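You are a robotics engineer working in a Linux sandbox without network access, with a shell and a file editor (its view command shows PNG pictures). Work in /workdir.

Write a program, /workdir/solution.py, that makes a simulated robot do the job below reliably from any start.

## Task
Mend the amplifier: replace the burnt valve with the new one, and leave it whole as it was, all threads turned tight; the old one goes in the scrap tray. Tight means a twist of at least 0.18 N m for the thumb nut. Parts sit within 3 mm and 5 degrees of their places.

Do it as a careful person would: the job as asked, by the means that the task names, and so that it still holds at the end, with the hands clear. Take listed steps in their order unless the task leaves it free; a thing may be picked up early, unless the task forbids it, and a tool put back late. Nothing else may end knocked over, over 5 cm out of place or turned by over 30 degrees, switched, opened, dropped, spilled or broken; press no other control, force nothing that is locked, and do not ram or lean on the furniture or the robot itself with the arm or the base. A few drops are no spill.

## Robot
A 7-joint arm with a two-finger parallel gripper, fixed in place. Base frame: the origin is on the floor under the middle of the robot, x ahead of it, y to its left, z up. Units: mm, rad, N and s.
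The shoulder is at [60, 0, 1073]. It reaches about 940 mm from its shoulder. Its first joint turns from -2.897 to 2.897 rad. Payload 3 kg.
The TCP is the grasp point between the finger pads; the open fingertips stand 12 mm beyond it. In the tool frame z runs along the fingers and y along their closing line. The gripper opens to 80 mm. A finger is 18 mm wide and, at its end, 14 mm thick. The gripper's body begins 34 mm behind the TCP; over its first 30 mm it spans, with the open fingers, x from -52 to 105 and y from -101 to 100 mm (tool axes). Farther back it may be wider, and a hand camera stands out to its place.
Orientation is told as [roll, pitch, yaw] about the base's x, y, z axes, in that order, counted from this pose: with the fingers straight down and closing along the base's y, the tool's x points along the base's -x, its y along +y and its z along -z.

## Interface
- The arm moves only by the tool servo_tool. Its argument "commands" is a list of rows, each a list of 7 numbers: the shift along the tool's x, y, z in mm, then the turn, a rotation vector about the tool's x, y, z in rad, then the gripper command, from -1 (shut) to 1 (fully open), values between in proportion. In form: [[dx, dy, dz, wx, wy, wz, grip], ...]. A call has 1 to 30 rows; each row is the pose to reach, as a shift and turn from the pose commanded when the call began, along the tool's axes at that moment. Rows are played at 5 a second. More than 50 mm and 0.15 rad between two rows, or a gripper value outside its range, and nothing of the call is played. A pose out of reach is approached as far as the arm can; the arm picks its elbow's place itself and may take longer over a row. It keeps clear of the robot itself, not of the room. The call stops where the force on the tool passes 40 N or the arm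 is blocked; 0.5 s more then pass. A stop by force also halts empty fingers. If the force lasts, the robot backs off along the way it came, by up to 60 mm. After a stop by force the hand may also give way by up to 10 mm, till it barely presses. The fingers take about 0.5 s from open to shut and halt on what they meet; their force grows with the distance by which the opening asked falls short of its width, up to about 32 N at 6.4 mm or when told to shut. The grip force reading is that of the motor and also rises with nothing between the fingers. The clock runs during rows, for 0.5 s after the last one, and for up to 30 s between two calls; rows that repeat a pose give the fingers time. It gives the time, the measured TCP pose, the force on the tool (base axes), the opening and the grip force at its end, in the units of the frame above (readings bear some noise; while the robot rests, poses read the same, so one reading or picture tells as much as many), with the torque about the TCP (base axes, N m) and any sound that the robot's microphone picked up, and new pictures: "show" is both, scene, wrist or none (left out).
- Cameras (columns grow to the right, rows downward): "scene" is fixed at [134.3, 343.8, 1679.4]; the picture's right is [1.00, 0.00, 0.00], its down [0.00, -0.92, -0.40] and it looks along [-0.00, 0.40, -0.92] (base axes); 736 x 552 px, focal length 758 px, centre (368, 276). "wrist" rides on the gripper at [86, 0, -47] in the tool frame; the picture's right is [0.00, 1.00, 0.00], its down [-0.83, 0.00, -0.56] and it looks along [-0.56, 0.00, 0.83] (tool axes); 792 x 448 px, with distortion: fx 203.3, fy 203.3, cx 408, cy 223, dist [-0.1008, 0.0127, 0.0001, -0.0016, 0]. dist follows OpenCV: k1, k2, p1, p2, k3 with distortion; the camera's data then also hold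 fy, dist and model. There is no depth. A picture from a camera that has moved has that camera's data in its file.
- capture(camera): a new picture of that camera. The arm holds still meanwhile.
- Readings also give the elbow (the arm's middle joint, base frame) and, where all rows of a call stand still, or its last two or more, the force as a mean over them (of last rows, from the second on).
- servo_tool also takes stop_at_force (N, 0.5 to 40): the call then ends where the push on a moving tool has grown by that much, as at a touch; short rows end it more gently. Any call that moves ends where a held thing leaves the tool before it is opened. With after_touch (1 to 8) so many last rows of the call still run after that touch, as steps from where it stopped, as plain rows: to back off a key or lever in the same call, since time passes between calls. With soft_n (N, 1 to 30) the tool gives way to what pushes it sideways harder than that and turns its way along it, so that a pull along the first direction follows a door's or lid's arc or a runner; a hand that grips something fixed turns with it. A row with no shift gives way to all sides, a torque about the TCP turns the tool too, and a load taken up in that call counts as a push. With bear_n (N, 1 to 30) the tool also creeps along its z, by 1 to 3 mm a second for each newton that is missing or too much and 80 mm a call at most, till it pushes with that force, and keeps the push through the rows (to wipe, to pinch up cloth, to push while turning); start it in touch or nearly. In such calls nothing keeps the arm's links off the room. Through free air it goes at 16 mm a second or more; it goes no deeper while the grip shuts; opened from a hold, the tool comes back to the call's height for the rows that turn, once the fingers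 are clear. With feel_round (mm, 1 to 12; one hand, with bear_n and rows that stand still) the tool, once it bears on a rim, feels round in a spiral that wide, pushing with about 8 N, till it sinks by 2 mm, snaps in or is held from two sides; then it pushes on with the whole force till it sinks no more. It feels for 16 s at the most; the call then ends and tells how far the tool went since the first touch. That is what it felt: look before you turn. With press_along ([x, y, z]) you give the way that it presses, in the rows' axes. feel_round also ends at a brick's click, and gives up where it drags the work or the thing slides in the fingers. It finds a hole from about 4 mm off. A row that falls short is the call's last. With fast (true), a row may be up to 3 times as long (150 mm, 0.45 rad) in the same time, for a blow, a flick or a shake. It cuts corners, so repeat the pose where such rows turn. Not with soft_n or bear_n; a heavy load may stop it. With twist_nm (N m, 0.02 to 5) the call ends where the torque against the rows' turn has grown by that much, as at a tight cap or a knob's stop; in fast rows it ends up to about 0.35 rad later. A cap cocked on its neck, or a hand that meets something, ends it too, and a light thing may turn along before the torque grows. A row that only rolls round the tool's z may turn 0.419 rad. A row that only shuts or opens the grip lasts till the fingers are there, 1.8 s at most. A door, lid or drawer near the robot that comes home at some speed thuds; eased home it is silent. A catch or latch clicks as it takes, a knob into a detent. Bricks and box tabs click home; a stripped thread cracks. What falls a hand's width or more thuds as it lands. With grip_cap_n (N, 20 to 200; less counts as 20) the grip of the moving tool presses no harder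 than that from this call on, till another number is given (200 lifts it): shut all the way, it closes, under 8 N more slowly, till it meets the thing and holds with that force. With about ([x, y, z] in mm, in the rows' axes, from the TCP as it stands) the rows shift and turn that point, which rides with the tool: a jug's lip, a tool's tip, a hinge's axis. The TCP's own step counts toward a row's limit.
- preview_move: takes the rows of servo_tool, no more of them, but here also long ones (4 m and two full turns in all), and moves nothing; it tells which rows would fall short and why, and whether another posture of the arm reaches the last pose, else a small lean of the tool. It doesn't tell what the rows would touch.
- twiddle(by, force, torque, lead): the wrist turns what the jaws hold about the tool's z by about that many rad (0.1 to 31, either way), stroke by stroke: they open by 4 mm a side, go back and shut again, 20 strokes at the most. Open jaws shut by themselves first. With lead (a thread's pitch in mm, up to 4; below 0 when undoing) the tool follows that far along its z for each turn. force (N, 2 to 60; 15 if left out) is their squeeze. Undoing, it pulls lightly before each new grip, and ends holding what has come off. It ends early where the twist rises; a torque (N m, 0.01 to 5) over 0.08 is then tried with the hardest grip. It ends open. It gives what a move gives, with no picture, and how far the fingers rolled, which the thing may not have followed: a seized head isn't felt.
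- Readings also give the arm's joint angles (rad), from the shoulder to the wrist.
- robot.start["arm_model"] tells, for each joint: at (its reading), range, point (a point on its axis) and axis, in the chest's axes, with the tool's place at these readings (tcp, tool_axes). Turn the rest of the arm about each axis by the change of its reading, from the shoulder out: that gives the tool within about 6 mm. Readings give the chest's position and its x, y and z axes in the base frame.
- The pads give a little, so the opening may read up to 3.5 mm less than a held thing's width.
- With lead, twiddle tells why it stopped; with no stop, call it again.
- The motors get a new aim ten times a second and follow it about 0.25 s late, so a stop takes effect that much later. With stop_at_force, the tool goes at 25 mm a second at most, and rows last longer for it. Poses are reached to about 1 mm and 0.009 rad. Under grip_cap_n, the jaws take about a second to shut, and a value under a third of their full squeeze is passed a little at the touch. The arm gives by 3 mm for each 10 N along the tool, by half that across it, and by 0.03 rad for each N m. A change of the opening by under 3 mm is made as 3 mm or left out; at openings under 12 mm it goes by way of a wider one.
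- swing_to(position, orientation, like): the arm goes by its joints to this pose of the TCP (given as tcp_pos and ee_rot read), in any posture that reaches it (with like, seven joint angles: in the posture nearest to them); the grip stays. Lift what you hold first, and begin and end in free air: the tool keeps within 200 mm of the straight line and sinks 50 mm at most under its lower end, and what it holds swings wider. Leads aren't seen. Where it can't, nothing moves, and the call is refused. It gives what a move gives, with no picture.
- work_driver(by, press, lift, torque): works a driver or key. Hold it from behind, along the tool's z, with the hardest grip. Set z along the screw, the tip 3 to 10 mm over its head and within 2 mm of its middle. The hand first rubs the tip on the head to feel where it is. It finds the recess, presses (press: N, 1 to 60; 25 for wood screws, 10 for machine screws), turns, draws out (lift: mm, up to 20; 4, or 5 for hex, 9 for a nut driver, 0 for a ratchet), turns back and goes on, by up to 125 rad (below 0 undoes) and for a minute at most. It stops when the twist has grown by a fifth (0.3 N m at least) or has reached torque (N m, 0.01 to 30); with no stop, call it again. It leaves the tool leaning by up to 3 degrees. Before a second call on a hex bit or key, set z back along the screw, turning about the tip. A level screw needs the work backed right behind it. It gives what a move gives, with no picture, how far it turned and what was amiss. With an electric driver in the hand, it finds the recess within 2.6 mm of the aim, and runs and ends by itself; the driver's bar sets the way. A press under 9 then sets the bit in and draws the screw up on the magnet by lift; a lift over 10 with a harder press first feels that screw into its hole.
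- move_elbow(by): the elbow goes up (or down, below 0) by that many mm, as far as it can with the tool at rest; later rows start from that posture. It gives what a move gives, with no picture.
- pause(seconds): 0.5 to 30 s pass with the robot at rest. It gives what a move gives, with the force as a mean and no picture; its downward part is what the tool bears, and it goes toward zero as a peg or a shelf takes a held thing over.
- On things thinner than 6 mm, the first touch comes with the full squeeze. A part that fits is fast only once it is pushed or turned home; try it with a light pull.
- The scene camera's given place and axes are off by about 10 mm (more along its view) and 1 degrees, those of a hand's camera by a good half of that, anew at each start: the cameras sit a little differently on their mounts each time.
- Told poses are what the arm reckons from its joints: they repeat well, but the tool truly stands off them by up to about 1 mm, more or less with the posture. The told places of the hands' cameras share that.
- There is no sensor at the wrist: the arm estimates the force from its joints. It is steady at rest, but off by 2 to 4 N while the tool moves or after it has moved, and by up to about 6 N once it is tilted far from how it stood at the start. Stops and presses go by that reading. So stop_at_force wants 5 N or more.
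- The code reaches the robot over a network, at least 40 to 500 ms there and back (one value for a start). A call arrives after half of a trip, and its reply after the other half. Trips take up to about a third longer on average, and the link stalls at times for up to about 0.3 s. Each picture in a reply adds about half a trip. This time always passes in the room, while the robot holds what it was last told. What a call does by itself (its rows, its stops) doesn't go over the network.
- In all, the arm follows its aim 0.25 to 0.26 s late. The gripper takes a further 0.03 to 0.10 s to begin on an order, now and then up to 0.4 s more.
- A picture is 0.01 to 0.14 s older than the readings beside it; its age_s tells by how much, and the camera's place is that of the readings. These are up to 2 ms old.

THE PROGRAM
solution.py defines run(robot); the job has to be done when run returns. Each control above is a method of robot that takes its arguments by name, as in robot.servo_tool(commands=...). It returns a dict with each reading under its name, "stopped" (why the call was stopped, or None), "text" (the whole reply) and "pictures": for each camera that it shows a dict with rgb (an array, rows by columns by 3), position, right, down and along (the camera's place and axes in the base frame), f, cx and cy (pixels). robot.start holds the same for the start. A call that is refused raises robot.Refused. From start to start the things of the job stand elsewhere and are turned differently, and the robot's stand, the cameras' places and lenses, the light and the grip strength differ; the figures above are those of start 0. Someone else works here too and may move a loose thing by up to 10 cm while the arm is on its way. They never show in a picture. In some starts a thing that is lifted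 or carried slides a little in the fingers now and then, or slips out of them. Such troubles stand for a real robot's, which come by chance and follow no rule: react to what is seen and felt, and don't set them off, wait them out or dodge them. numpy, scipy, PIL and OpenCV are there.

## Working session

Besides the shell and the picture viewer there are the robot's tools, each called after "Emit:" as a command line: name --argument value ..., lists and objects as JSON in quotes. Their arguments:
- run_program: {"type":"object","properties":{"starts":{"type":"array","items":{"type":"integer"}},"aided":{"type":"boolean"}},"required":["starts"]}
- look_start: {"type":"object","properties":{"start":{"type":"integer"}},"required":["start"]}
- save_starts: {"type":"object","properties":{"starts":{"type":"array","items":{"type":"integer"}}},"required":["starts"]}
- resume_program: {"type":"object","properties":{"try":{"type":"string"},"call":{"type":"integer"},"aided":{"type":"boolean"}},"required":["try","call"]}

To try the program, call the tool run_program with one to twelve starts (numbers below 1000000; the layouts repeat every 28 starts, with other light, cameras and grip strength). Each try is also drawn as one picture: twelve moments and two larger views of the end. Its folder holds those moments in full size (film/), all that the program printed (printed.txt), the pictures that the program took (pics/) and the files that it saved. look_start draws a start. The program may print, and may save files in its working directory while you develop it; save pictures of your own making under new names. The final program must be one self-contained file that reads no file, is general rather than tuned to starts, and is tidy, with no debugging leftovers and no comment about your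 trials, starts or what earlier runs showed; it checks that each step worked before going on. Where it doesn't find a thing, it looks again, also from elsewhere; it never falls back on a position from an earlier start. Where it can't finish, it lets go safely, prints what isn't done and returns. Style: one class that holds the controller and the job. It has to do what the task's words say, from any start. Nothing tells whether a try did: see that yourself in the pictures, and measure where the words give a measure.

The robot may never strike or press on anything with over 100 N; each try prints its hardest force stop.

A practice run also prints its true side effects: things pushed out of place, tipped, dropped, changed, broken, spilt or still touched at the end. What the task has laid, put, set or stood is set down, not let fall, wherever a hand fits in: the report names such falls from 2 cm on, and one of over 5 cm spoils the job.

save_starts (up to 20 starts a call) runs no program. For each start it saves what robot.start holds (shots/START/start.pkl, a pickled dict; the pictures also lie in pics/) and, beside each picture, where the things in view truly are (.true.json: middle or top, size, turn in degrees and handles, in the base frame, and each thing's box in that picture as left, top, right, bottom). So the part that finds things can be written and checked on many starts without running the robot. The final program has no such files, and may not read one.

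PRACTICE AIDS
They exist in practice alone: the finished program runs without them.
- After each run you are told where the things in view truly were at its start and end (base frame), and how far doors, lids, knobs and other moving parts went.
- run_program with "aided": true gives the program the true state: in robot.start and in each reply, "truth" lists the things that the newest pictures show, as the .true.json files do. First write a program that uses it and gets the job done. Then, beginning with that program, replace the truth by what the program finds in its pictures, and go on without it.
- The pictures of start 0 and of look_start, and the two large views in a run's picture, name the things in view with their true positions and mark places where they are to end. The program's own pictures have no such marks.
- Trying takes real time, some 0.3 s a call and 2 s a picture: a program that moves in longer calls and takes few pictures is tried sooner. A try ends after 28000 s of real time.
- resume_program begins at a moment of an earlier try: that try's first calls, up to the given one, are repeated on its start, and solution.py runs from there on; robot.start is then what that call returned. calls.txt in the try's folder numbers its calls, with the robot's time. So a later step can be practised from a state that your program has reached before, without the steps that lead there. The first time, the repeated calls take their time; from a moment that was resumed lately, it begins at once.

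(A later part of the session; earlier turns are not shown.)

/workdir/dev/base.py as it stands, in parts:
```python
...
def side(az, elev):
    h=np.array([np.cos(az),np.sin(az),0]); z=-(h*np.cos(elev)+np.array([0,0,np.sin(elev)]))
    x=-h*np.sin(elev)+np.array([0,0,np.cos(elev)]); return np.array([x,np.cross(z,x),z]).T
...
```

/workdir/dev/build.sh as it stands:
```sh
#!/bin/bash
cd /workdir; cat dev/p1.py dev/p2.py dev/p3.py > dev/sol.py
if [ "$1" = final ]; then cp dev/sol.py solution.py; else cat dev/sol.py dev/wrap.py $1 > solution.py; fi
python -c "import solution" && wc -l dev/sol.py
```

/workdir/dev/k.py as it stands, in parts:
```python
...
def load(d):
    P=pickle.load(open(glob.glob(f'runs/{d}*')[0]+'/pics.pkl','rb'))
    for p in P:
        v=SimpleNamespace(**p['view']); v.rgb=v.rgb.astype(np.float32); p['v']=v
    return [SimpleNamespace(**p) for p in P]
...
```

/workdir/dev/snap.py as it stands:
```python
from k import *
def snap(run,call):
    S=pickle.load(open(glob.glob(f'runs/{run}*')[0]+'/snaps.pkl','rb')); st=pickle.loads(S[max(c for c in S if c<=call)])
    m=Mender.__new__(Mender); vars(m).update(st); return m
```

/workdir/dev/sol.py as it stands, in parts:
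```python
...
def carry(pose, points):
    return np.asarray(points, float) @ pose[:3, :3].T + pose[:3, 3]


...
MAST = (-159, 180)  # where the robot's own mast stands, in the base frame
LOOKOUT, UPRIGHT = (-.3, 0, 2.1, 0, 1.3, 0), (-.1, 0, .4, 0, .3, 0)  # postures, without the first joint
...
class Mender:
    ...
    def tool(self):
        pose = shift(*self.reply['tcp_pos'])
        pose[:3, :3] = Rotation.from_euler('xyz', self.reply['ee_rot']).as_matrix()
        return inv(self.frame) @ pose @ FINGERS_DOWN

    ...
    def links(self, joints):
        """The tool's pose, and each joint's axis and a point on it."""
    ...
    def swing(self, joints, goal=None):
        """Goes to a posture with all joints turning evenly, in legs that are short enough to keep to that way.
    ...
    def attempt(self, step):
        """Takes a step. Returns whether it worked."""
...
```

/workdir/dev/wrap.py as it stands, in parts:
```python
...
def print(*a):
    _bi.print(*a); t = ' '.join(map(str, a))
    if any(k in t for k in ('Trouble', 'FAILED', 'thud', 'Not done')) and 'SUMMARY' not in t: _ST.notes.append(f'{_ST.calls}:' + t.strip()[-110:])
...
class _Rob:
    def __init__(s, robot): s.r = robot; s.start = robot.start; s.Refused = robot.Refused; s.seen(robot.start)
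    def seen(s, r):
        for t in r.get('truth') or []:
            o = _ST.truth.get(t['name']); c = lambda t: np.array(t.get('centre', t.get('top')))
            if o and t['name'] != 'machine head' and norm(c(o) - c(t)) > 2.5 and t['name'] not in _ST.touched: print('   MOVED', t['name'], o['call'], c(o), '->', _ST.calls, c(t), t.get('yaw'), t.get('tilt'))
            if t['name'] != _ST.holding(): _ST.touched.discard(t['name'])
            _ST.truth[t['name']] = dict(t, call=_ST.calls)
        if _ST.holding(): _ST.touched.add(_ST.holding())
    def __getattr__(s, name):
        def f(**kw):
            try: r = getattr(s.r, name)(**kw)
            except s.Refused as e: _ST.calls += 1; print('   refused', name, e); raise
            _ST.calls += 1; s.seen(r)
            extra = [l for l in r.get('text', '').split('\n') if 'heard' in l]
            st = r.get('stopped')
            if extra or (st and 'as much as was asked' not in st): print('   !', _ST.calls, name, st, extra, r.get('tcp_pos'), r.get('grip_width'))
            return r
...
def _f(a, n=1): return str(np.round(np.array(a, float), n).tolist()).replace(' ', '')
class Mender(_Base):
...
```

```bash
cd /workdir; grep -h "MOVED" runs/055_*/printed.txt | cut -c1-160; echo; sed -n '/take_valve/,/fit_cage/p' runs/055_start79/printed.txt | cut -c1-170
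```

```text
   MOVED new valve 154 [186. 499. 755.] -> 155 [186. 507. 755.] 87.0 92
   MOVED burnt valve 134 [287. 761. 759.] -> 135 [287. 757. 759.] -87.0 92
   MOVED burnt valve 113 [ 219. -436.  759.] -> 114 [ 217. -440.  759.] -159.0 92
   MOVED burnt valve 117 [657.  14. 759.] -> 118 [651.  17. 759.] 157.0 92
   MOVED burnt valve 118 [355. 489. 759.] -> 119 [360. 494. 759.] -135.0 92
   MOVED thumb nut 69 [315. 682. 903.] -> 70 [315. 682. 910.] -25.0 0

125 t434 > take_valve []
125 t434 > locate ['new valve']
   130 spot new valve [263.9,48.7,16.8] err [0.4,0.2,0.6] tilt 92 vs 92.0
   130 spot cage None
   130 spot tray [319.9,118.5,0.5] err [0.1,-0.5,0.9] tilt None vs 0.0
   130 spot holder [272.9,-23.0,-0.2] err [0.1,0.1,0.2] tilt 0 vs 0.0
   130 spot new valve [264.0,48.6,16.8] err [0.4,0.1,0.6] tilt 92 vs 92.0
   130 spot nut None
   133 confirm new valve share 0.77 err [0.4,-0.0,0.3] tilt 92 vs 92.0
   135 feel False at [298.4,26.4,32.0] goal [298.2,26.6,32.0] F [0.7, 0.4, 0.6]
136 t477 > slide_valve []
   137 feel False at [324.3,11.5,31.7] goal [324.2,11.3,32.0] F [0.3, -1.1, 0.7]
   138 let_go tool [324.4,11.6,31.7]
139 t484 > take_valve []
139 t484 > locate ['new valve']
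   143 spot new valve [289.7,35.0,16.8] err [-0.2,0.9,0.6] tilt 92 vs 92.0
   143 spot cage None
   143 spot tray [320.1,118.7,0.5] err [0.3,-0.3,0.9] tilt None vs 0.0
   143 spot holder [273.2,-22.9,-0.1] err [0.3,0.1,0.3] tilt 0 vs 0.0
   143 spot new valve [289.7,35.0,16.8] err [-0.3,0.9,0.6] tilt 92 vs 92.0
   143 spot nut None
   147 confirm new valve share 0.80 err [-0.4,0.6,0.8] tilt 92 vs 92.0
   150 feel False at [342.8,0.1,16.9] goal [342.0,-0.2,16.3] F [1.5, 0.0, 0.3]
   ! 156 servo_tool stopped in row 1: the held thing left the tool; the commanded pose is now the measured one [] [555.1, 67.3, 787.4] 20.7
Trouble: the new valve slipped out of the fingers.
156 t529 > recover []
158 t534 > survey []
   162 spot cage [215.0,-134.6,-0.3] err [0.1,0.4,0.1] tilt 0 vs 0.0
   162 spot tray [320.7,119.2,0.1] err [0.9,0.2,0.5] tilt None vs 0.0
   162 spot holder [273.5,-22.8,-0.1] err [0.6,0.3,0.3] tilt 0 vs 0.0
   162 spot new valve [301.3,28.8,16.8] err [-1.1,-1.2,0.6] tilt 92 vs 92.0
   162 spot nut [95.4,-141.2,3.5] err [0.3,-1.2,2.3] tilt 0 vs 37.2
162 t542 > take_valve []
162 t542 > locate ['new valve']
   166 spot new valve [300.5,27.9,16.9] err [-0.2,0.1,0.7] tilt 92 vs 92.0
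   166 spot cage None
   166 spot tray [319.9,118.8,0.4] err [0.1,-0.2,0.8] tilt None vs 0.0
   166 spot holder [272.9,-22.9,-0.1] err [0.1,0.1,0.3] tilt 0 vs 0.0
   166 spot new valve [300.6,27.9,16.9] err [-0.2,0.1,0.7] tilt 92 vs 92.0
   166 spot nut None
   170 confirm new valve share 0.81 err [-0.3,-0.2,0.6] tilt 92 vs 92.0
   172 feel False at [350.9,-5.4,16.7] goal [350.8,-5.1,16.2] F [-0.4, -0.1, 1.0]
   175 measure_load new valve share 0.33 moved [1.9,0.0,7.7] [0.0,14.5,0.0] w 27.9 err [-0.6,0.5,6.9] tilt 68 vs 77.5
175 t596 > fit_valve []
   181 measure_load new valve share 0.84 moved [-0.2,0.0,5.6] [0.0,8.6,0.0] w 26.5 err [0.3,0.3,0.0] tilt 9 vs 8.7
Trouble: the valve has shifted too far in the fingers.
181 t608 > recover []
182 t611 > survey []
   187 spot cage [214.9,-134.8,-0.3] err [-0.1,0.3,0.1] tilt 0 vs 0.0
   187 spot tray [321.2,119.7,-0.1] err [1.4,0.7,0.3] tilt None vs 0.0
   187 spot holder [273.4,-22.9,-0.1] err [0.5,0.1,0.3] tilt 0 vs 0.0
   187 spot nut [88.7,-135.1,3.5] err [-1.4,0.2,2.3] tilt 0 vs 37.2
187 t620 > lay_valve []
   192 feel False at [-30.2,-128.6,41.5] goal [-30.0,-128.8,41.5] F [1.6, 0.4, -1.1]
   194 feel True at [-30.3,-128.5,28.4] goal [-30.0,-128.8,17.5] F [0.0, -0.6, -0.6]
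   195 let_go tool [-30.3,-128.4,28.4]
196 t654 > take_valve []
196 t654 > locate ['new valve']
   200 spot new valve [-30.2,-63.3,16.8] err [-0.1,0.4,0.6] tilt 92 vs 92.0
   200 spot cage None
   200 spot tray [322.1,119.6,-0.3] err [2.3,0.7,0.1] tilt None vs 0.0
   200 spot holder [273.5,-22.7,-0.2] err [0.6,0.3,0.2] tilt 0 vs 0.0
   200 spot new valve [-30.2,-63.3,16.8] err [-0.1,0.3,0.6] tilt 92 vs 92.0
   200 spot nut [97.6,-134.2,16.1] err [2.7,0.9,0.5] tilt 0 vs 180.0
   204 confirm new valve share 0.85 err [-0.2,0.3,0.4] tilt 92 vs 92.0
   208 feel False at [-30.7,-126.7,15.5] goal [-30.3,-126.4,15.9] F [0.4, -0.2, -0.1]
   212 measure_load new valve share 0.92 moved [0.3,0.0,0.2] [0.0,0.4,0.0] w 26.9 err [0.7,0.9,0.2] tilt 92 vs 91.5
212 t697 > fit_valve []
   217 measure_load new valve share 0.95 moved [1.3,0.0,-0.1] [0.0,1.3,0.0] w 26.9 err [0.0,0.5,0.6] tilt 2 vs 1.4
   224 feel True at [35.8,-1.8,114.6] goal [36.4,-1.5,108.9] F [-0.2, 2.0, -0.8]
   ! 233 servo_tool None ['heard: snap'] [555.5, 374.0, 849.4] 26.9
   233 push_valve True [35.9,-0.6,109.0] F [-1.1, 1.5, 10.2]
   234 let_go tool [36.0,-0.7,108.9]
235 t736 > take_cage []
235 t736 > locate ['cage']
   242 spot cage [214.7,-134.7,-0.2] err [-0.2,0.3,0.2] tilt 0 vs 0.0
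   246 confirm cage share 1.00 err [-0.3,0.0,0.4] tilt 0 vs 0.0
   251 feel False at [213.9,-135.0,76.7] goal [214.6,-135.0,77.0] F [0.4, -0.9, 1.0]
   257 measure_load cage share 0.90 moved [0.6,0.0,0.3] [0.0,-0.1,0.0] w 54.1 err [0.2,-0.0,0.1] tilt 0 vs 0.2
259 t774 > fit_cage []
```

```bash
cd /workdir; cat dev/k.py; python - <<'E'
import sys; sys.path.insert(0,'dev')
from k import *
P=load('055_start77')
for p in P:
    print(p.call,[ (k[:5],p.truth[k].get('centre'),p.truth[k].get('yaw')) for k in ('rectifier','amplifier chassis') if k in p.truth])
E
sed -n '/fit_valve/,$p' runs/055_start77/printed.txt | cut -c1-150
```

```text
import sys,pickle,glob,time; sys.path.insert(0,'dev')
from sol import *
def load(d):
    P=pickle.load(open(glob.glob(f'runs/{d}*')[0]+'/pics.pkl','rb'))
    for p in P:
        v=SimpleNamespace(**p['view']); v.rgb=v.rgb.astype(np.float32); p['v']=v
    return [SimpleNamespace(**p) for p in P]
def recal(P):
    "re-express early views with the final calibration"
    M,A=P[-1].mount,P[-1].frame
    for p in P:
        if p.v.hand: p.v.eye=inv(p.v.told@M)@A
        p.tool=inv(A)@p.frame@p.tool
def draw(view,pose,faces,sc=3,blockers=(),pad=25,gam=.7,size=None):
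    ps=[]
    for s,t in faces:
        P,px,n,f=outline(view,pose,s,blockers); ps.append(px[f])
    a=np.vstack(ps+[project(view,pose[None,:3,3]).clip(5,440)]); x0,y0=np.maximum(a.min(0)-pad,0).astype(int); x1,y1=(a.max(0)+pad).astype(int)
    im=(255*(view.rgb[y0:y1,x0:x1,::-1]/255)**gam).astype(np.uint8)
    if size: sc=size/max(im.shape[:2])
    im=cv2.resize(im,None,fx=sc,fy=sc,interpolation=cv2.INTER_CUBIC)
    for p in a: cv2.circle(im,tuple(np.round((p-[x0,y0]+.5)*sc-.5).astype(int).tolist()),1,(0,255,0),-1)
    return im
def sheet(ims,cols,f='v/a.png'):
    h=max(i.shape[0] for i in ims); w=max(i.shape[1] for i in ims); m=np.zeros((-(-len(ims)//cols)*h,cols*w,3),np.uint8)
    for k,im in enumerate(ims): m[k//cols*h:k//cols*h+im.shape[0],k%cols*w:k%cols*w+im.shape[1]]=im
    cv2.imwrite(f,m)
np.set_printoptions(precision=2,suppress=True,linewidth=160)
1 [('recti', [290.0, 709.0, 828.0], -45.0)]
2 [('recti', [290.0, 709.0, 828.0], -45.0)]
4 [('recti', [290.0, 709.0, 828.0], -45.0), ('ampli', [340.0, 707.0, 821.0], -45.0)]
6 [('recti', [290.0, 709.0, 828.0], -45.0), ('ampli', [340.0, 707.0, 821.0], -45.0)]
8 [('recti', [290.0, 709.0, 828.0], -45.0), ('ampli', [340.0, 707.0, 821.0], -45.0)]
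10 [('recti', [290.0, 709.0, 828.0], -45.0), ('ampli', [340.0, 707.0, 821.0], -45.0)]
12 [('recti', [290.0, 709.0, 828.0], -45.0), ('ampli', [340.0, 707.0, 821.0], -45.0)]
14 [('recti', [290.0, 709.0, 828.0], -45.0), ('ampli', [340.0, 707.0, 821.0], -45.0)]
17 [('recti', [290.0, 709.0, 828.0], -45.0), ('ampli', [340.0, 707.0, 821.0], -45.0)]
19 [('recti', [290.0, 709.0, 828.0], -45.0), ('ampli', [340.0, 707.0, 821.0], -45.0)]
22 [('recti', [290.0, 709.0, 828.0], -45.0), ('ampli', [340.0, 707.0, 821.0], -45.0)]
87 [('recti', [289.0, 707.0, 828.0], -45.0), ('ampli', [339.0, 707.0, 821.0], -45.0)]
94 [('recti', [289.0, 707.0, 828.0], -45.0), ('ampli', [339.0, 707.0, 821.0], -45.0)]
107 [('recti', [289.0, 707.0, 828.0], -45.0), ('ampli', [339.0, 707.0, 821.0], -45.0)]
109 [('recti', [289.0, 707.0, 828.0], -45.0), ('ampli', [339.0, 707.0, 821.0], -45.0)]
115 [('recti', [289.0, 707.0, 828.0], -45.0), ('ampli', [339.0, 707.0, 821.0], -45.0)]
126 [('recti', [289.0, 707.0, 828.0], -45.0), ('ampli', [339.0, 707.0, 821.0], -45.0)]
129 [('recti', [289.0, 707.0, 828.0], -45.0), ('ampli', [339.0, 707.0, 821.0], -45.0)]
136 [('recti', [289.0, 707.0, 828.0], -45.0), ('ampli', [339.0, 707.0, 821.0], -45.0)]
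143 [('recti', [289.0, 707.0, 828.0], -45.0), ('ampli', [339.0, 707.0, 821.0], -45.0)]
146 [('recti', [289.0, 707.0, 828.0], -45.0), ('ampli', [339.0, 707.0, 821.0], -45.0)]
148 [('recti', [289.0, 707.0, 828.0], -45.0), ('ampli', [339.0, 707.0, 821.0], -45.0)]
152 [('recti', [289.0, 707.0, 828.0], -45.0), ('ampli', [339.0, 707.0, 821.0], -45.0)]
160 [('recti', [289.0, 707.0, 828.0], -45.0), ('ampli', [339.0, 707.0, 821.0], -45.0)]
166 [('recti', [289.0, 707.0, 828.0], -45.0), ('ampli', [339.0, 707.0, 821.0], -45.0)]
190 [('recti', [289.0, 707.0, 828.0], -45.0), ('ampli', [339.0, 707.0, 821.0], -45.0)]
192 [('recti', [289.0, 707.0, 828.0], -45.0), ('ampli', [339.0, 707.0, 821.0], -45.0)]
196 [('recti', [289.0, 707.0, 828.0], -45.0), ('ampli', [339.0, 707.0, 821.0], -45.0)]
202 [('recti', [289.0, 707.0, 828.0], -45.0), ('ampli', [339.0, 707.0, 821.0], -45.0)]
205 [('recti', [289.0, 707.0, 828.0], -45.0), ('ampli', [339.0, 707.0, 821.0], -45.0)]
208 [('recti', [289.0, 707.0, 828.0], -45.0), ('ampli', [339.0, 707.0, 821.0], -45.0)]
226 [('recti', [289.0, 707.0, 828.0], -45.0), ('ampli', [339.0, 707.0, 821.0], -45.0)]
228 [('recti', [289.0, 707.0, 828.0], -45.0), ('ampli', [339.0, 707.0, 821.0], -45.0)]
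231 [('recti', [289.0, 707.0, 828.0], -45.0), ('ampli', [339.0, 707.0, 821.0], -45.0)]
244 [('recti', [289.0, 707.0, 828.0], -45.0), ('ampli', [339.0, 707.0, 821.0], -45.0)]
160 t518 > fit_valve []
   166 measure_load new valve share 0.98 moved [0.8,0.0,0.5] [0.0,-0.1,0.0] w 26.7 err [0.8,-0.8,0.4] tilt 0 vs 0.2
   173 feel True at [37.3,-1.9,115.6] goal [38.0,-2.0,110.0] F [-1.9, -0.3, 4.6]
   ! 183 servo_tool None ['heard: snap'] [340.7, 654.9, 850.9] 26.7
   183 push_valve True [37.5,-1.9,110.4] F [-3.3, -2.3, 18.5]
   184 let_go tool [37.5,-2.0,110.3]
185 t549 > take_cage []
185 t549 > locate ['cage']
   192 spot cage [-85.2,-135.7,-0.3] err [0.3,0.1,0.2] tilt 0 vs 0.0
   196 confirm cage share 1.00 err [0.4,-0.1,0.2] tilt 0 vs 0.0
   198 feel False at [-85.9,-135.8,76.5] goal [-85.2,-135.9,76.7] F [-1.1, 0.1, 0.2]
   202 measure_load cage share 0.88 moved [0.4,0.0,-0.5] [0.0,-0.3,0.0] w 53.8 err [0.6,-0.1,0.7] tilt 0 vs 0.3
204 t572 > fit_cage []
   205 measure_load cage share 0.88 moved [-0.1,0.0,0.2] [0.0,0.0,0.0] w 53.8 err [0.5,-0.5,0.3] tilt 0 vs 0.3
   208 measure_load cage share 0.86 moved [0.0,0.0,0.0] [0.0,0.1,0.0] w 53.8 err [0.6,-0.1,0.8] tilt 0 vs 0.2
   213 feel False at [-0.3,-0.3,154.3] goal [-0.5,-0.3,154.7] F [0.4, -0.2, -2.2]
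   219 feel True at [-0.6,-0.3,137.6] goal [-0.5,-0.3,130.7] F [-0.8, -0.9, 0.8]
   221 settle_cage True [-0.7,-0.3,134.7] goal [-0.5,-0.3,134.7]
   222 let_go tool [-0.8,-0.1,133.9]
223 t603 > take_nut []
223 t603 > locate ['nut']
   228 spot nut [94.8,-136.2,-0.2] err [0.7,-0.2,0.3] tilt 0 vs 0.0
   231 confirm nut share 1.00 err [0.6,-0.0,0.3] tilt 0 vs 0.0
   236 feel False at [95.0,-135.2,16.4] goal [94.7,-136.0,16.8] F [1.9, -2.4, 1.0]
240 t628 > fit_nut []
   244 measure_load nut share 0.66 moved [0.1,0.0,0.5] [0.0,0.2,0.0] w 25.1 err [0.4,-0.4,0.5] tilt 0 vs 0.1
   247 feel True at [0.0,-0.7,171.6] goal [-0.2,0.3,167.3] F [1.7, -1.6, -0.4]
   248 twiddle [-0.1,-0.6,170.1] ('', 12.497) w 39.9
   252 twiddle [-0.1,-0.8,166.1] ('', 12.497) w 38.9
   256 twiddle [0.4,-1.0,165.8] ('', 12.497) w 38.9
   ! 260 twiddle the twist at the wrist rose to the torque asked for [] [315.5, 682.5, 908.6] 38.9
   260 twiddle [0.2,-0.1,168.1] ('the twist at the wrist rose to the torque asked for', 0.384) w 38.9
260 t809 > tighten_nut []
   286 stroke mean 0.145 max 0.177
   311 stroke mean 0.481 max 0.568
END calls 313 time 855.1 cpu 78 side -42 [0.92,0.73,0.14,1.89,2.42,0.96,0.26]
                                                                                                                                                      
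SUMMARY [] fitted ['cage', 'new valve', 'nut'] True
```

```bash
cd /workdir; sed -n '1,/pull_valve/p' runs/055_start77/printed.txt | cut -c1-170; python - <<'E'
import sys; sys.path.insert(0,'dev')
from snap import *
for run,c in (('055_start16',109),('055_start56',117)):
    P=load(run); p=[p for p in P if p.call==c+1][0]; m=snap(run,c)
    print(run,p.tool.round(2),m.side.joints.round(2)); print(m.frame.round(2))
    q=[p for p in P if p.call>c+1][:3]
    print([x.call for x in q])
E
sed -n 1,12p runs/055_start56/calls.txt; sed -n 108,120p runs/055_start16/calls.txt
```

```text
0 t0 > find_amplifier []
   19 spot tray [255.7,46.9,0.1] err [1.2,-1.2,-0.8] tilt None vs 0.0
   19 spot holder [254.3,-119.4,-0.1] err [0.6,-1.3,-1.0] tilt 0 vs 0.0
   19 spot new valve [277.0,-159.3,16.9] err [0.0,-1.6,-0.6] tilt 92 vs 92.0
   19 calibrate True share 0.22 err [0.8,-1.0,-0.9] tilt 0 vs 0.0 mount [-1.1,-1.1,-5.6]
19 t35 > plan_side []
19 t35 > unscrew_nut []
   22 confirm nut share 1.00 err [0.9,-1.0,-0.8] tilt 0 vs 0.0
   27 feel False at [0.2,-0.8,166.8] goal [0.1,-0.0,167.2] F [-0.1, -1.3, -1.3]
   33 feel True at [-0.3,-0.7,163.4] goal [-0.5,-0.4,154.9] F [-0.1, 0.3, 0.6]
   33 correct bias [0.0,0.0,1.4]
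   38 twiddle [-0.4,1.3,169.1] ('', 10.507) w 39.3
   38 correct bias [-0.4,1.3,1.4]
   41 twiddle [0.2,0.1,170.1] ('', 10.507) w 39.3
   41 correct bias [-0.3,1.4,1.4]
   47 twiddle [0.1,-0.1,172.1] ('', 10.507) w 39.3
   47 correct bias [-0.3,1.3,1.4]
   ! 53 twiddle it turns too hard, or the strokes slip, at about 0.59 N m [] [315.5, 683.0, 913.7] 38.9
   53 twiddle [-0.1,0.0,173.2] ('it turns too hard, or the strokes slip, at about 0.59 N m', 7.208) w 38.9
   53 correct bias [-0.3,1.3,1.4]
   61 feel True at [-0.1,0.1,171.2] goal [-0.4,0.1,179.3] F [0.6, -2.6, -0.9]
   62 nut_lifts False [0.8, -1.3, -0.7]
   63 twiddle [0.5,-1.1,175.0] ('', 10.507) w 38.9
   63 correct bias [-0.2,1.1,1.4]
   MOVED thumb nut 69 [315. 682. 903.] -> 70 [315. 682. 910.] -25.0 0
   70 feel False at [-0.6,0.0,180.1] goal [-0.1,-0.4,180.6] F [0.5, -1.7, -0.3]
   70 nut_lifts True [0.5, -1.7, -0.3]
71 t361 > park []
   78 feel False at [95.7,-134.9,29.1] goal [95.0,-135.0,29.0] F [0.0, 0.5, -1.2]
   80 feel True at [94.7,-135.1,17.8] goal [95.0,-135.0,5.0] F [0.7, 0.3, 0.2]
   81 let_go tool [94.6,-135.2,17.8]
82 t380 > take_cage []
   87 confirm cage share 1.00 err [0.0,-0.0,0.5] tilt 0 vs 0.0
   92 feel False at [0.1,-0.6,135.4] goal [0.2,-0.8,135.0] F [0.3, 0.1, 0.1]
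   94 measure_load cage share 0.87 moved [0.3,0.0,0.3] [0.0,-0.2,0.0] w 53.8 err [0.2,0.1,0.3] tilt 0 vs 0.2
96 t397 > park []
   100 feel False at [-84.8,-135.1,88.7] goal [-85.4,-135.0,89.2] F [-0.1, -2.6, -1.6]
   102 feel True at [-85.9,-135.6,77.2] goal [-85.4,-135.0,65.2] F [0.4, -1.3, -0.2]
   103 let_go tool [-85.3,-135.5,77.2]
104 t412 > pull_valve []
055_start16 [[ -0.1    0.67  -0.73  36.6 ]
 [  0.09   0.74   0.67   0.53]
 [  0.99   0.01  -0.14 216.3 ]
 [  0.     0.     0.     1.  ]] [1.2  0.73 0.02 1.92 1.83 1.26 0.48]
[[  1.    -0.     0.    91.4 ]
 [  0.     1.     0.   656.27]
 [  0.     0.     1.   741.3 ]
 [  0.     0.     0.     1.  ]]
[116, 120, 121]
055_start56 [[ -0.1    0.66  -0.74  35.93]
 [  0.09   0.75   0.66  -0.38]
 [  0.99  -0.    -0.13 217.3 ]
 [  0.     0.     0.     1.  ]] [1.31 0.8  0.03 1.78 1.91 1.17 0.53]
[[  1.    -0.     0.    40.07]
 [  0.     1.     0.   705.97]
 [  0.     0.     1.   740.  ]
 [  0.     0.     0.     1.  ]]
[124, 126, 127]
1 3.0 s servo_tool
2 3.2 s capture
3 6.2 s capture
4 10.2 s servo_tool
5 11.8 s servo_tool
6 13.5 s swing_to
7 15.2 s servo_tool
8 16.6 s swing_to
9 18.8 s swing_to
10 21.0 s swing_to
11 23.5 s swing_to
12 25.7 s swing_to
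108 369.9 s servo_tool
109 371.1 s servo_tool
110 371.3 s capture
111 373.4 s servo_tool
112 376.5 s swing_to
113 378.5 s servo_tool
114 380.9 s swing_to
115 381.1 s capture
116 382.9 s swing_to
117 383.7 s servo_tool
118 384.5 s servo_tool
119 384.7 s capture
120 400.3 s capture
```

```bash
cd /workdir; cat dev/dry.py | head -80; ls shots | tr '\n' ' '; ls runs/055_start56 runs/055_start56/film; cat runs/049_start56/solution.py | tail -30
```

```text
"kinematic dry run: perception replaced by truth"
import sys,json,glob,pickle,time,traceback; sys.path.insert(0,'dev')
import sol
from sol import *
class Fake:
    class Refused(Exception): pass
    def __init__(s,start): s.start=start; s.q=np.array(start['joint angles']); s.w=80.; s.worst=(99,''); s.calls=0
    def rep(s,stopped=None,text=''):
        m=s.m; T=m.frame@m.links(s.q)[0]; s.calls+=1
        return {'tcp_pos':T[:3,3].tolist(),'ee_rot':Rotation.from_matrix((T@FINGERS_DOWN)[:3,:3]).as_euler('xyz').tolist(),'joint angles':s.q.tolist(),'grip_width':s.w,'stopped':stopped,'text':text+' snap','force':[0,0,0],'moment':[0,0,.3*(s.w<30)],'time':0,'fingers rolled':40}
    def ik(s,goal,q):
        m=s.m
        for _ in range(12):
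            tool,axes,points=m.links(q); miss=np.r_[(goal-tool)[:3,3]/300,rotvec(goal@inv(tool))]
            if norm(miss)<2e-4: break
            J=np.vstack([np.cross(axes,tool[:3,3]-points).T/300,axes.T]); q=np.clip(q+J.T@inv(J@J.T+1e-4*np.eye(6))@miss,*m.limits.T)
        return q,norm(miss)
    def check(s):
        m=s.m
        if m.frame[2,3]==0: return
        T=m.links(s.q)[0]; obs=m.obstacles(getattr(m,'target',None))
        g=min(clearance(carry(T,hand_points(s.w)[::2]),obs),clearance(m.arm_points(s.q),obs))
        if g<s.worst[0]: s.worst=(round(float(g),1),[f.name for f in traceback.extract_stack() if f.filename.endswith('sol.py')][1:4])
    def servo_tool(s,commands,**o):
        T=s.m.links(s.q)[0]
        for r in commands:
            s.q,e=s.ik(T@motion(r),s.q)
            if e>.01: print('    short',round(e,3),np.round(s.q,2),[f.name for f in traceback.extract_stack() if f.filename.endswith('sol.py')][1:]); break
        op=(r[6]+1)*40; t=s.m.held or getattr(s.m,'target',None); W={'cage':53.5,'nut':24.5}.get(t,27.); s.w=W if t and op<W else op; s.check()
        return s.rep()
    def swing_to(s,position,orientation,like):
        T=shift(*position); T[:3,:3]=Rotation.from_euler('xyz',orientation).as_matrix()
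        s.q,e=s.ik(inv(s.m.frame)@T@FINGERS_DOWN,np.array(like)); s.check(); return s.rep()
    def twiddle(s,by,**o):
        if by<0: s.w=25; return s.rep('come off')
        s.w=39; return s.rep('twist')
class Dry(Mender):
    def look(s,*a,**k): s.nlook=getattr(s,'nlook',0)+1; return SimpleNamespace(eye=np.eye(4))
    def refine(s,name,pose,*a,**k): return pose,1.
    def spot(s,name,views,*a,**k): return s.where.get(name) if views else None
    def measure_load(s,*a,**k): return 1.
    def feel_height(s): pass
    def descend_on(s,name,*a): s.target=name; super().descend_on(name,*a)
    def pull_valve(s): s.target='burnt valve'; super().pull_valve()
    def feel(s,goal,*a,**k):
        who=traceback.extract_stack()[-2].name
        up={'lay_down':12*(k.get('step') is None),'peck':4}.get(who,0)
        s.move(shift(z=up)@goal); return up>0
    def find_amplifier(s):
        s.frame=s.A; s.where={'burnt valve':SOCKET,'cage':shift(z=DECK),'nut':shift(z=CAGE_TOP)}
        s.where.update(s.things); s.lost=set(); s.plan_side()
    def attempt(s,step):
        s.steps=getattr(s,'steps',[])+[step.__name__]; step(); return True
    def let_go(s,o):
        name=s.target=s.held; super().let_go(o)
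        s.log=getattr(s,'log',[])+[(name,s.where[name].copy())]
        if name=='nut':
            p=s.where['nut']; x,y,_=middle('nut',p); t=math.acos(np.clip(p[2,2],-1,1)); yaw=math.atan2(p[1,2],p[0,2])
            if s.upset is not None: t,yaw,s.upset=s.upset,np.random.uniform(0,6.28),None
            t,h=min(NUT_RESTS,key=lambda r:abs(r[0]-t)); s.where['nut']=shift(x,y,h)@turn(z=yaw)@turn(y=t)@NUT.rest
sol.brownness=lambda *a:2
sol.fit_outlines=lambda views,f,faces,spread,*a,**k:(np.zeros(len(spread)),1.)
def layout(k,rng):
    st=pickle.load(open(f'shots/{k}/start.pkl','rb')); T={t['name']:t for f in glob.glob(f'shots/{k}/pics/*.true.json') for t in json.load(open(f))['things']}
    c=T['valve cage']; A=shift(*c['centre'][:2],740)@turn(z=np.radians(c['yaw'])); rel=lambda t,key='centre':inv(A)@shift(*t[key][:2],740)@turn(z=np.radians(t['yaw']))
    th={}
    if 'scrap' in T: th['tray']=rel(T['scrap'],'top')
    else: th['tray']=shift(255,47)
    if 'valve holder' in T: th['holder']=rel(T['valve holder'])
    p=rel(T['new valve'])[:3,3] if 'new valve' in T else np.array([90,-100,0])
    obs=AMPLIFIER+[b for n in th for b in placed(th[n],PARTS[n].blocks)]
    for i in range(200):
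        v=shift(*p[:2]+rng.normal(size=2)*i/10,VALVE.level)@turn(z=rng.uniform(0,6.28))@VALVE.rest
        if clearance(carry(v,skin(VALVE.blocks,5)),obs)>2: break
    th['new valve']=v
    return st,A,th
if __name__=='__main__':
    for k in map(int,sys.argv[2:]):
        st,A,th=layout(k,np.random.default_rng(k+100*int(sys.argv[1]))); r=Fake(st); m=Dry(r); r.m=m; m.A,m.things=A,th; m.upset=[None,math.pi,.65,math.pi/2][int(sys.argv[1])%4]; m.reply=r.rep(); t=time.process_time()
        try: m.mend(); res='ok'
0 1 10 11 12 13 14 15 16 17 18 19 2 20 21 22 23 24 25 26 27 3 4 5 6 7 8 9 runs/055_start56:
calls.txt
film
film.png
fits.png
pics
pics.pkl
printed.txt
snaps.pkl
solution.py

runs/055_start56/film:
00_0s.png
01_15s.png
02_37s.png
03_57s.png
04_93s.png
05_253s.png
06_327s.png
07_383s.png
08_484s.png
09_574s.png
10_744s.png
11_885s.png
_wrap('calibrate', lambda s, a, r, b: f"{r} share {_ST.last and _ST.last[4]:.2f} {s.err('cage', shift(z=DECK)) if 'valve cage' in _ST.truth else ''} mount {_f(s.mount[:3, 3])}")
_wrap('correct', lambda s, a, r, b: f"bias {_f(inv(s.frame)[:3, :3] @ s.bias[:3, 3])}")
_wrap('nut_lifts', lambda s, a, r, b: f"{r} {s.reply['force']}")
_wrap('settle_cage', lambda s, a, r, b: f"{r} {_f(s.tool[:3, 3])} goal {_f(a[0][:3, 3])}")
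_wrap('push_valve', lambda s, a, r, b: f"{r} {_f(s.tool[:3, 3])} F {s.reply['force']}")
_wrap('let_go', lambda s, a, r, b: f"tool {_f(s.tool[:3, 3])}")
def run(robot):
    m = Mender(robot); t0 = _time.process_time()
    try: m.mend()
    except Exception: print('FAILED', _tb.format_exc())
    print('END calls', _ST.calls, 'time', m.reply['time'], 'cpu', round(_time.process_time() - t0), 'side', m.side and round(math.degrees(rotvec(m.side.seat)[2]) - 180), m.side and _f(m.side.joints, 2))
    m.finish(); print(' ' * 3000 + '\nSUMMARY', _ST.notes, 'fitted', sorted(m.fitted), m.scrapped)
def run(robot):
    m = Mender(robot)
    def go(q):
        q = np.array(q, float); e = m.links(q)[0]
        try:
            m.reply = robot.swing_to(position=e[:3, 3].tolist(), like=q.tolist(), orientation=Rotation.from_matrix((e @ FINGERS_DOWN)[:3, :3]).as_euler('xyz').tolist())
            print('ok', _f(q, 2), m.reply['joint angles'], m.reply['tcp_pos'], m.reply['stopped'], m.reply['force']); return True
        except robot.Refused as x: print('no', _f(q, 2), x); return False
    Q = lambda: np.array(m.reply['joint angles'])
    for k in range(4):
        if go(Q() + [.3, 0, 0, 0, 0, 0, 0]): break
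        w = m.outward(*m.tool[:2, 3]) + 1.57
        m.move(shift(40 * math.cos(w), 40 * math.sin(w)) @ m.tool); print('servo', m.reply['joint angles'], m.reply['tcp_pos'], m.reply['elbow'])
    q = Q(); up = np.array([q[0], -.1, q[2], .4, 0, .3, q[6]])
    for p in np.linspace(q, up, 4)[1:]: go(p)
    q = Q(); up[[0, 2, 6]] = 1., 0, 0
    for p in np.linspace(q, up, 3)[1:]: go(p)
    for p in np.linspace(Q(), [1., -.1, 0, 2., 0, 1.25, 0], 4)[1:]: go(p)
```

View /workdir/runs/055_start56/film.png

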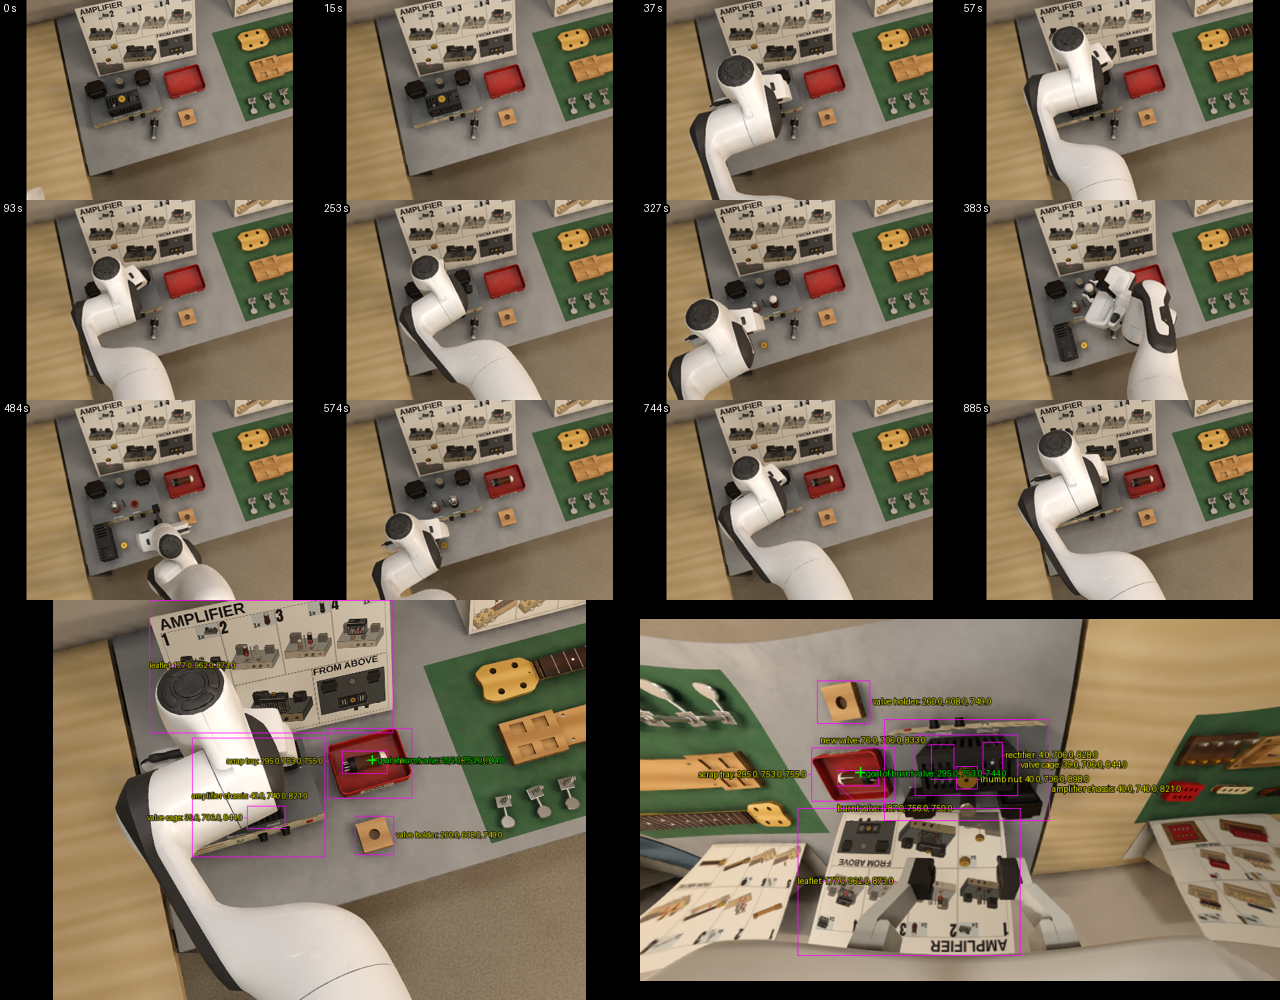

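```bash
cd /workdir; python - <<'E'
s=open('dev/wrap.py').read()
s=s.replace("print('   refused', name, e); raise","print('   refused', name, e, 'from', s.q, 'to', kw.get('like') and _f(kw['like'], 2), kw.get('position') and _f(kw['position'])); raise")
s=s.replace("    def seen(s, r):\n","    def seen(s, r):\n        s.q = r.get('joint angles') or s.q\n")
open('dev/wrap.py','w').write(s)
E
cat > /tmp/x.py <<'E'
def run(robot):
    m = Mender(robot)
    for k in range(3):
        elbow, wrist = carry(m.frame, m.links(m.reply['joint angles'])[2])[[3, 5]] @ (1, 1j, 0)
        print(m.reply['joint angles'], m.reply['tcp_pos'], elbow, wrist, (complex(*MAST) - elbow) * abs(wrist - elbow) / (wrist - elbow))
        m.attempt(m.leave_mast); print('after', m.reply['joint angles'])
        if m.attempt(lambda: m.swing(np.array((1.4, *LOOKOUT)))): break
E
dev/build.sh /tmp/x.py
```

```text
1517 dev/sol.py
```

Emit:
run_program --starts '[56,16]' --aided true

```text
start 56: the program ran to its end; ended at 22 s after 14 calls; force stops 0; side effects: none; picture: runs/056_start56/film.png
truly, at the start (base frame, mm): valve cage middle [40.0, 706.0, 844.0], turned 0.0 degrees; rectifier middle [4.0, 706.0, 828.0], turned 0.0 degrees; new valve middle [121.0, 600.0, 755.0], turned -27.0 degrees; thumb nut middle [40.0, 706.0, 898.0], turned 0.0 degrees; burnt valve middle [76.0, 706.0, 833.0], turned 0.0 degrees; scrap top [295.0, 753.0, 744.0], turned 0.0 degrees
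truly, at the end (base frame, mm): valve cage middle [40.0, 706.0, 844.0], turned 0.0 degrees; rectifier middle [4.0, 706.0, 828.0], turned 0.0 degrees; new valve middle [121.0, 600.0, 755.0], turned -27.0 degrees; thumb nut middle [40.0, 706.0, 898.0], turned 0.0 degrees; burnt valve middle [76.0, 706.0, 833.0], turned 0.0 degrees; scrap top [295.0, 753.0, 744.0], turned 0.0 degrees
[0.988, -0.702, 0.831, 2.155, 0.499, 1.51, 1.651] [-157.9, 369.9, 1192.9] (-79.55713760651875-101.42558559326329j) (-150.82063247210473+281.59197687134036j) (291.20897485109674+26.624454509980897j)
after [-0.108, -1.553, 0.792, 2.054, 1.131, 2.232, 1.093]
   refused swing_to it found no way there; nothing moved from [-0.108, -1.553, 0.792, 2.054, 1.131, 2.232, 1.093] to [0.65,-0.93,0.4,2.08,0.57,1.77,0.55] [47.9,324.5,1348.3]
Trouble: it found no way there; nothing moved.
[-0.108, -1.553, 0.792, 2.054, 1.131, 2.232, 1.093] [-49.1, 413.9, 1192.8] (-246.56521111403222+92.25008635048593j) (-108.12477748560235+348.2235325318296j) (118.84107161015471-35.27765924054889j)
   refused swing_to it found no way there; nothing moved from [0.81, -1.199, 0.922, 2.096, 0.899, 1.885, 1.288] to [0.7,-0.65,0.88,1.25,0.45,1.09,1.22] [-272.2,404.3,1641.3]
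Trouble: it found no way there; nothing moved.
after [0.81, -1.199, 0.922, 2.096, 0.899, 1.885, 1.288]
   refused swing_to it found no way there; nothing moved from [0.81, -1.199, 0.922, 2.096, 0.899, 1.885, 1.288] to [1.4,-0.3,0.0,2.1,0.0,1.3,0.0] [140.8,467.8,1189.3]
Trouble: it found no way there; nothing moved.
[0.81, -1.199, 0.922, 2.096, 0.899, 1.885, 1.288] [-264.1, 278.8, 1193.0] (-177.87100519297965-154.8518456334709j) (-259.2147609840459+191.5967099284781j) (321.6734251084016-94.91091054333451j)
after [0.946, -0.304, 0.047, 2.103, 0.016, 1.297, -0.014]

start 16: the program ran to its end; ended at 17 s after 8 calls; force stops 0; side effects: none; picture: runs/056_start16/film.png
truly, at the start (base frame, mm): valve cage middle [90.0, 656.0, 844.0], turned 0.0 degrees; rectifier middle [54.0, 656.0, 828.0], turned 0.0 degrees; new valve middle [149.0, 535.0, 755.0], turned -15.0 degrees; thumb nut middle [90.0, 656.0, 898.0], turned 0.0 degrees; burnt valve middle [126.0, 656.0, 833.0], turned 0.0 degrees; scrap top [345.0, 703.0, 744.0], turned 0.0 degrees
truly, at the end (base frame, mm): valve cage middle [90.0, 656.0, 844.0], turned 0.0 degrees; rectifier middle [54.0, 656.0, 828.0], turned 0.0 degrees; new valve middle [149.0, 535.0, 755.0], turned -15.0 degrees; thumb nut middle [90.0, 656.0, 898.0], turned 0.0 degrees; burnt valve middle [126.0, 656.0, 833.0], turned 0.0 degrees; scrap top [345.0, 703.0, 744.0], turned 0.0 degrees
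[1.15, -0.604, 0.836, 2.215, 0.442, 1.377, 1.801] [-193.2, 362.2, 1157.7] (-50.599468320957044-97.19231008364137j) (-173.47773016414607+275.8477189408851j) (297.19125492590007+16.23607198103787j)
after [0.932, -0.302, 0.059, 2.103, 0.023, 1.3, -0.016]
```

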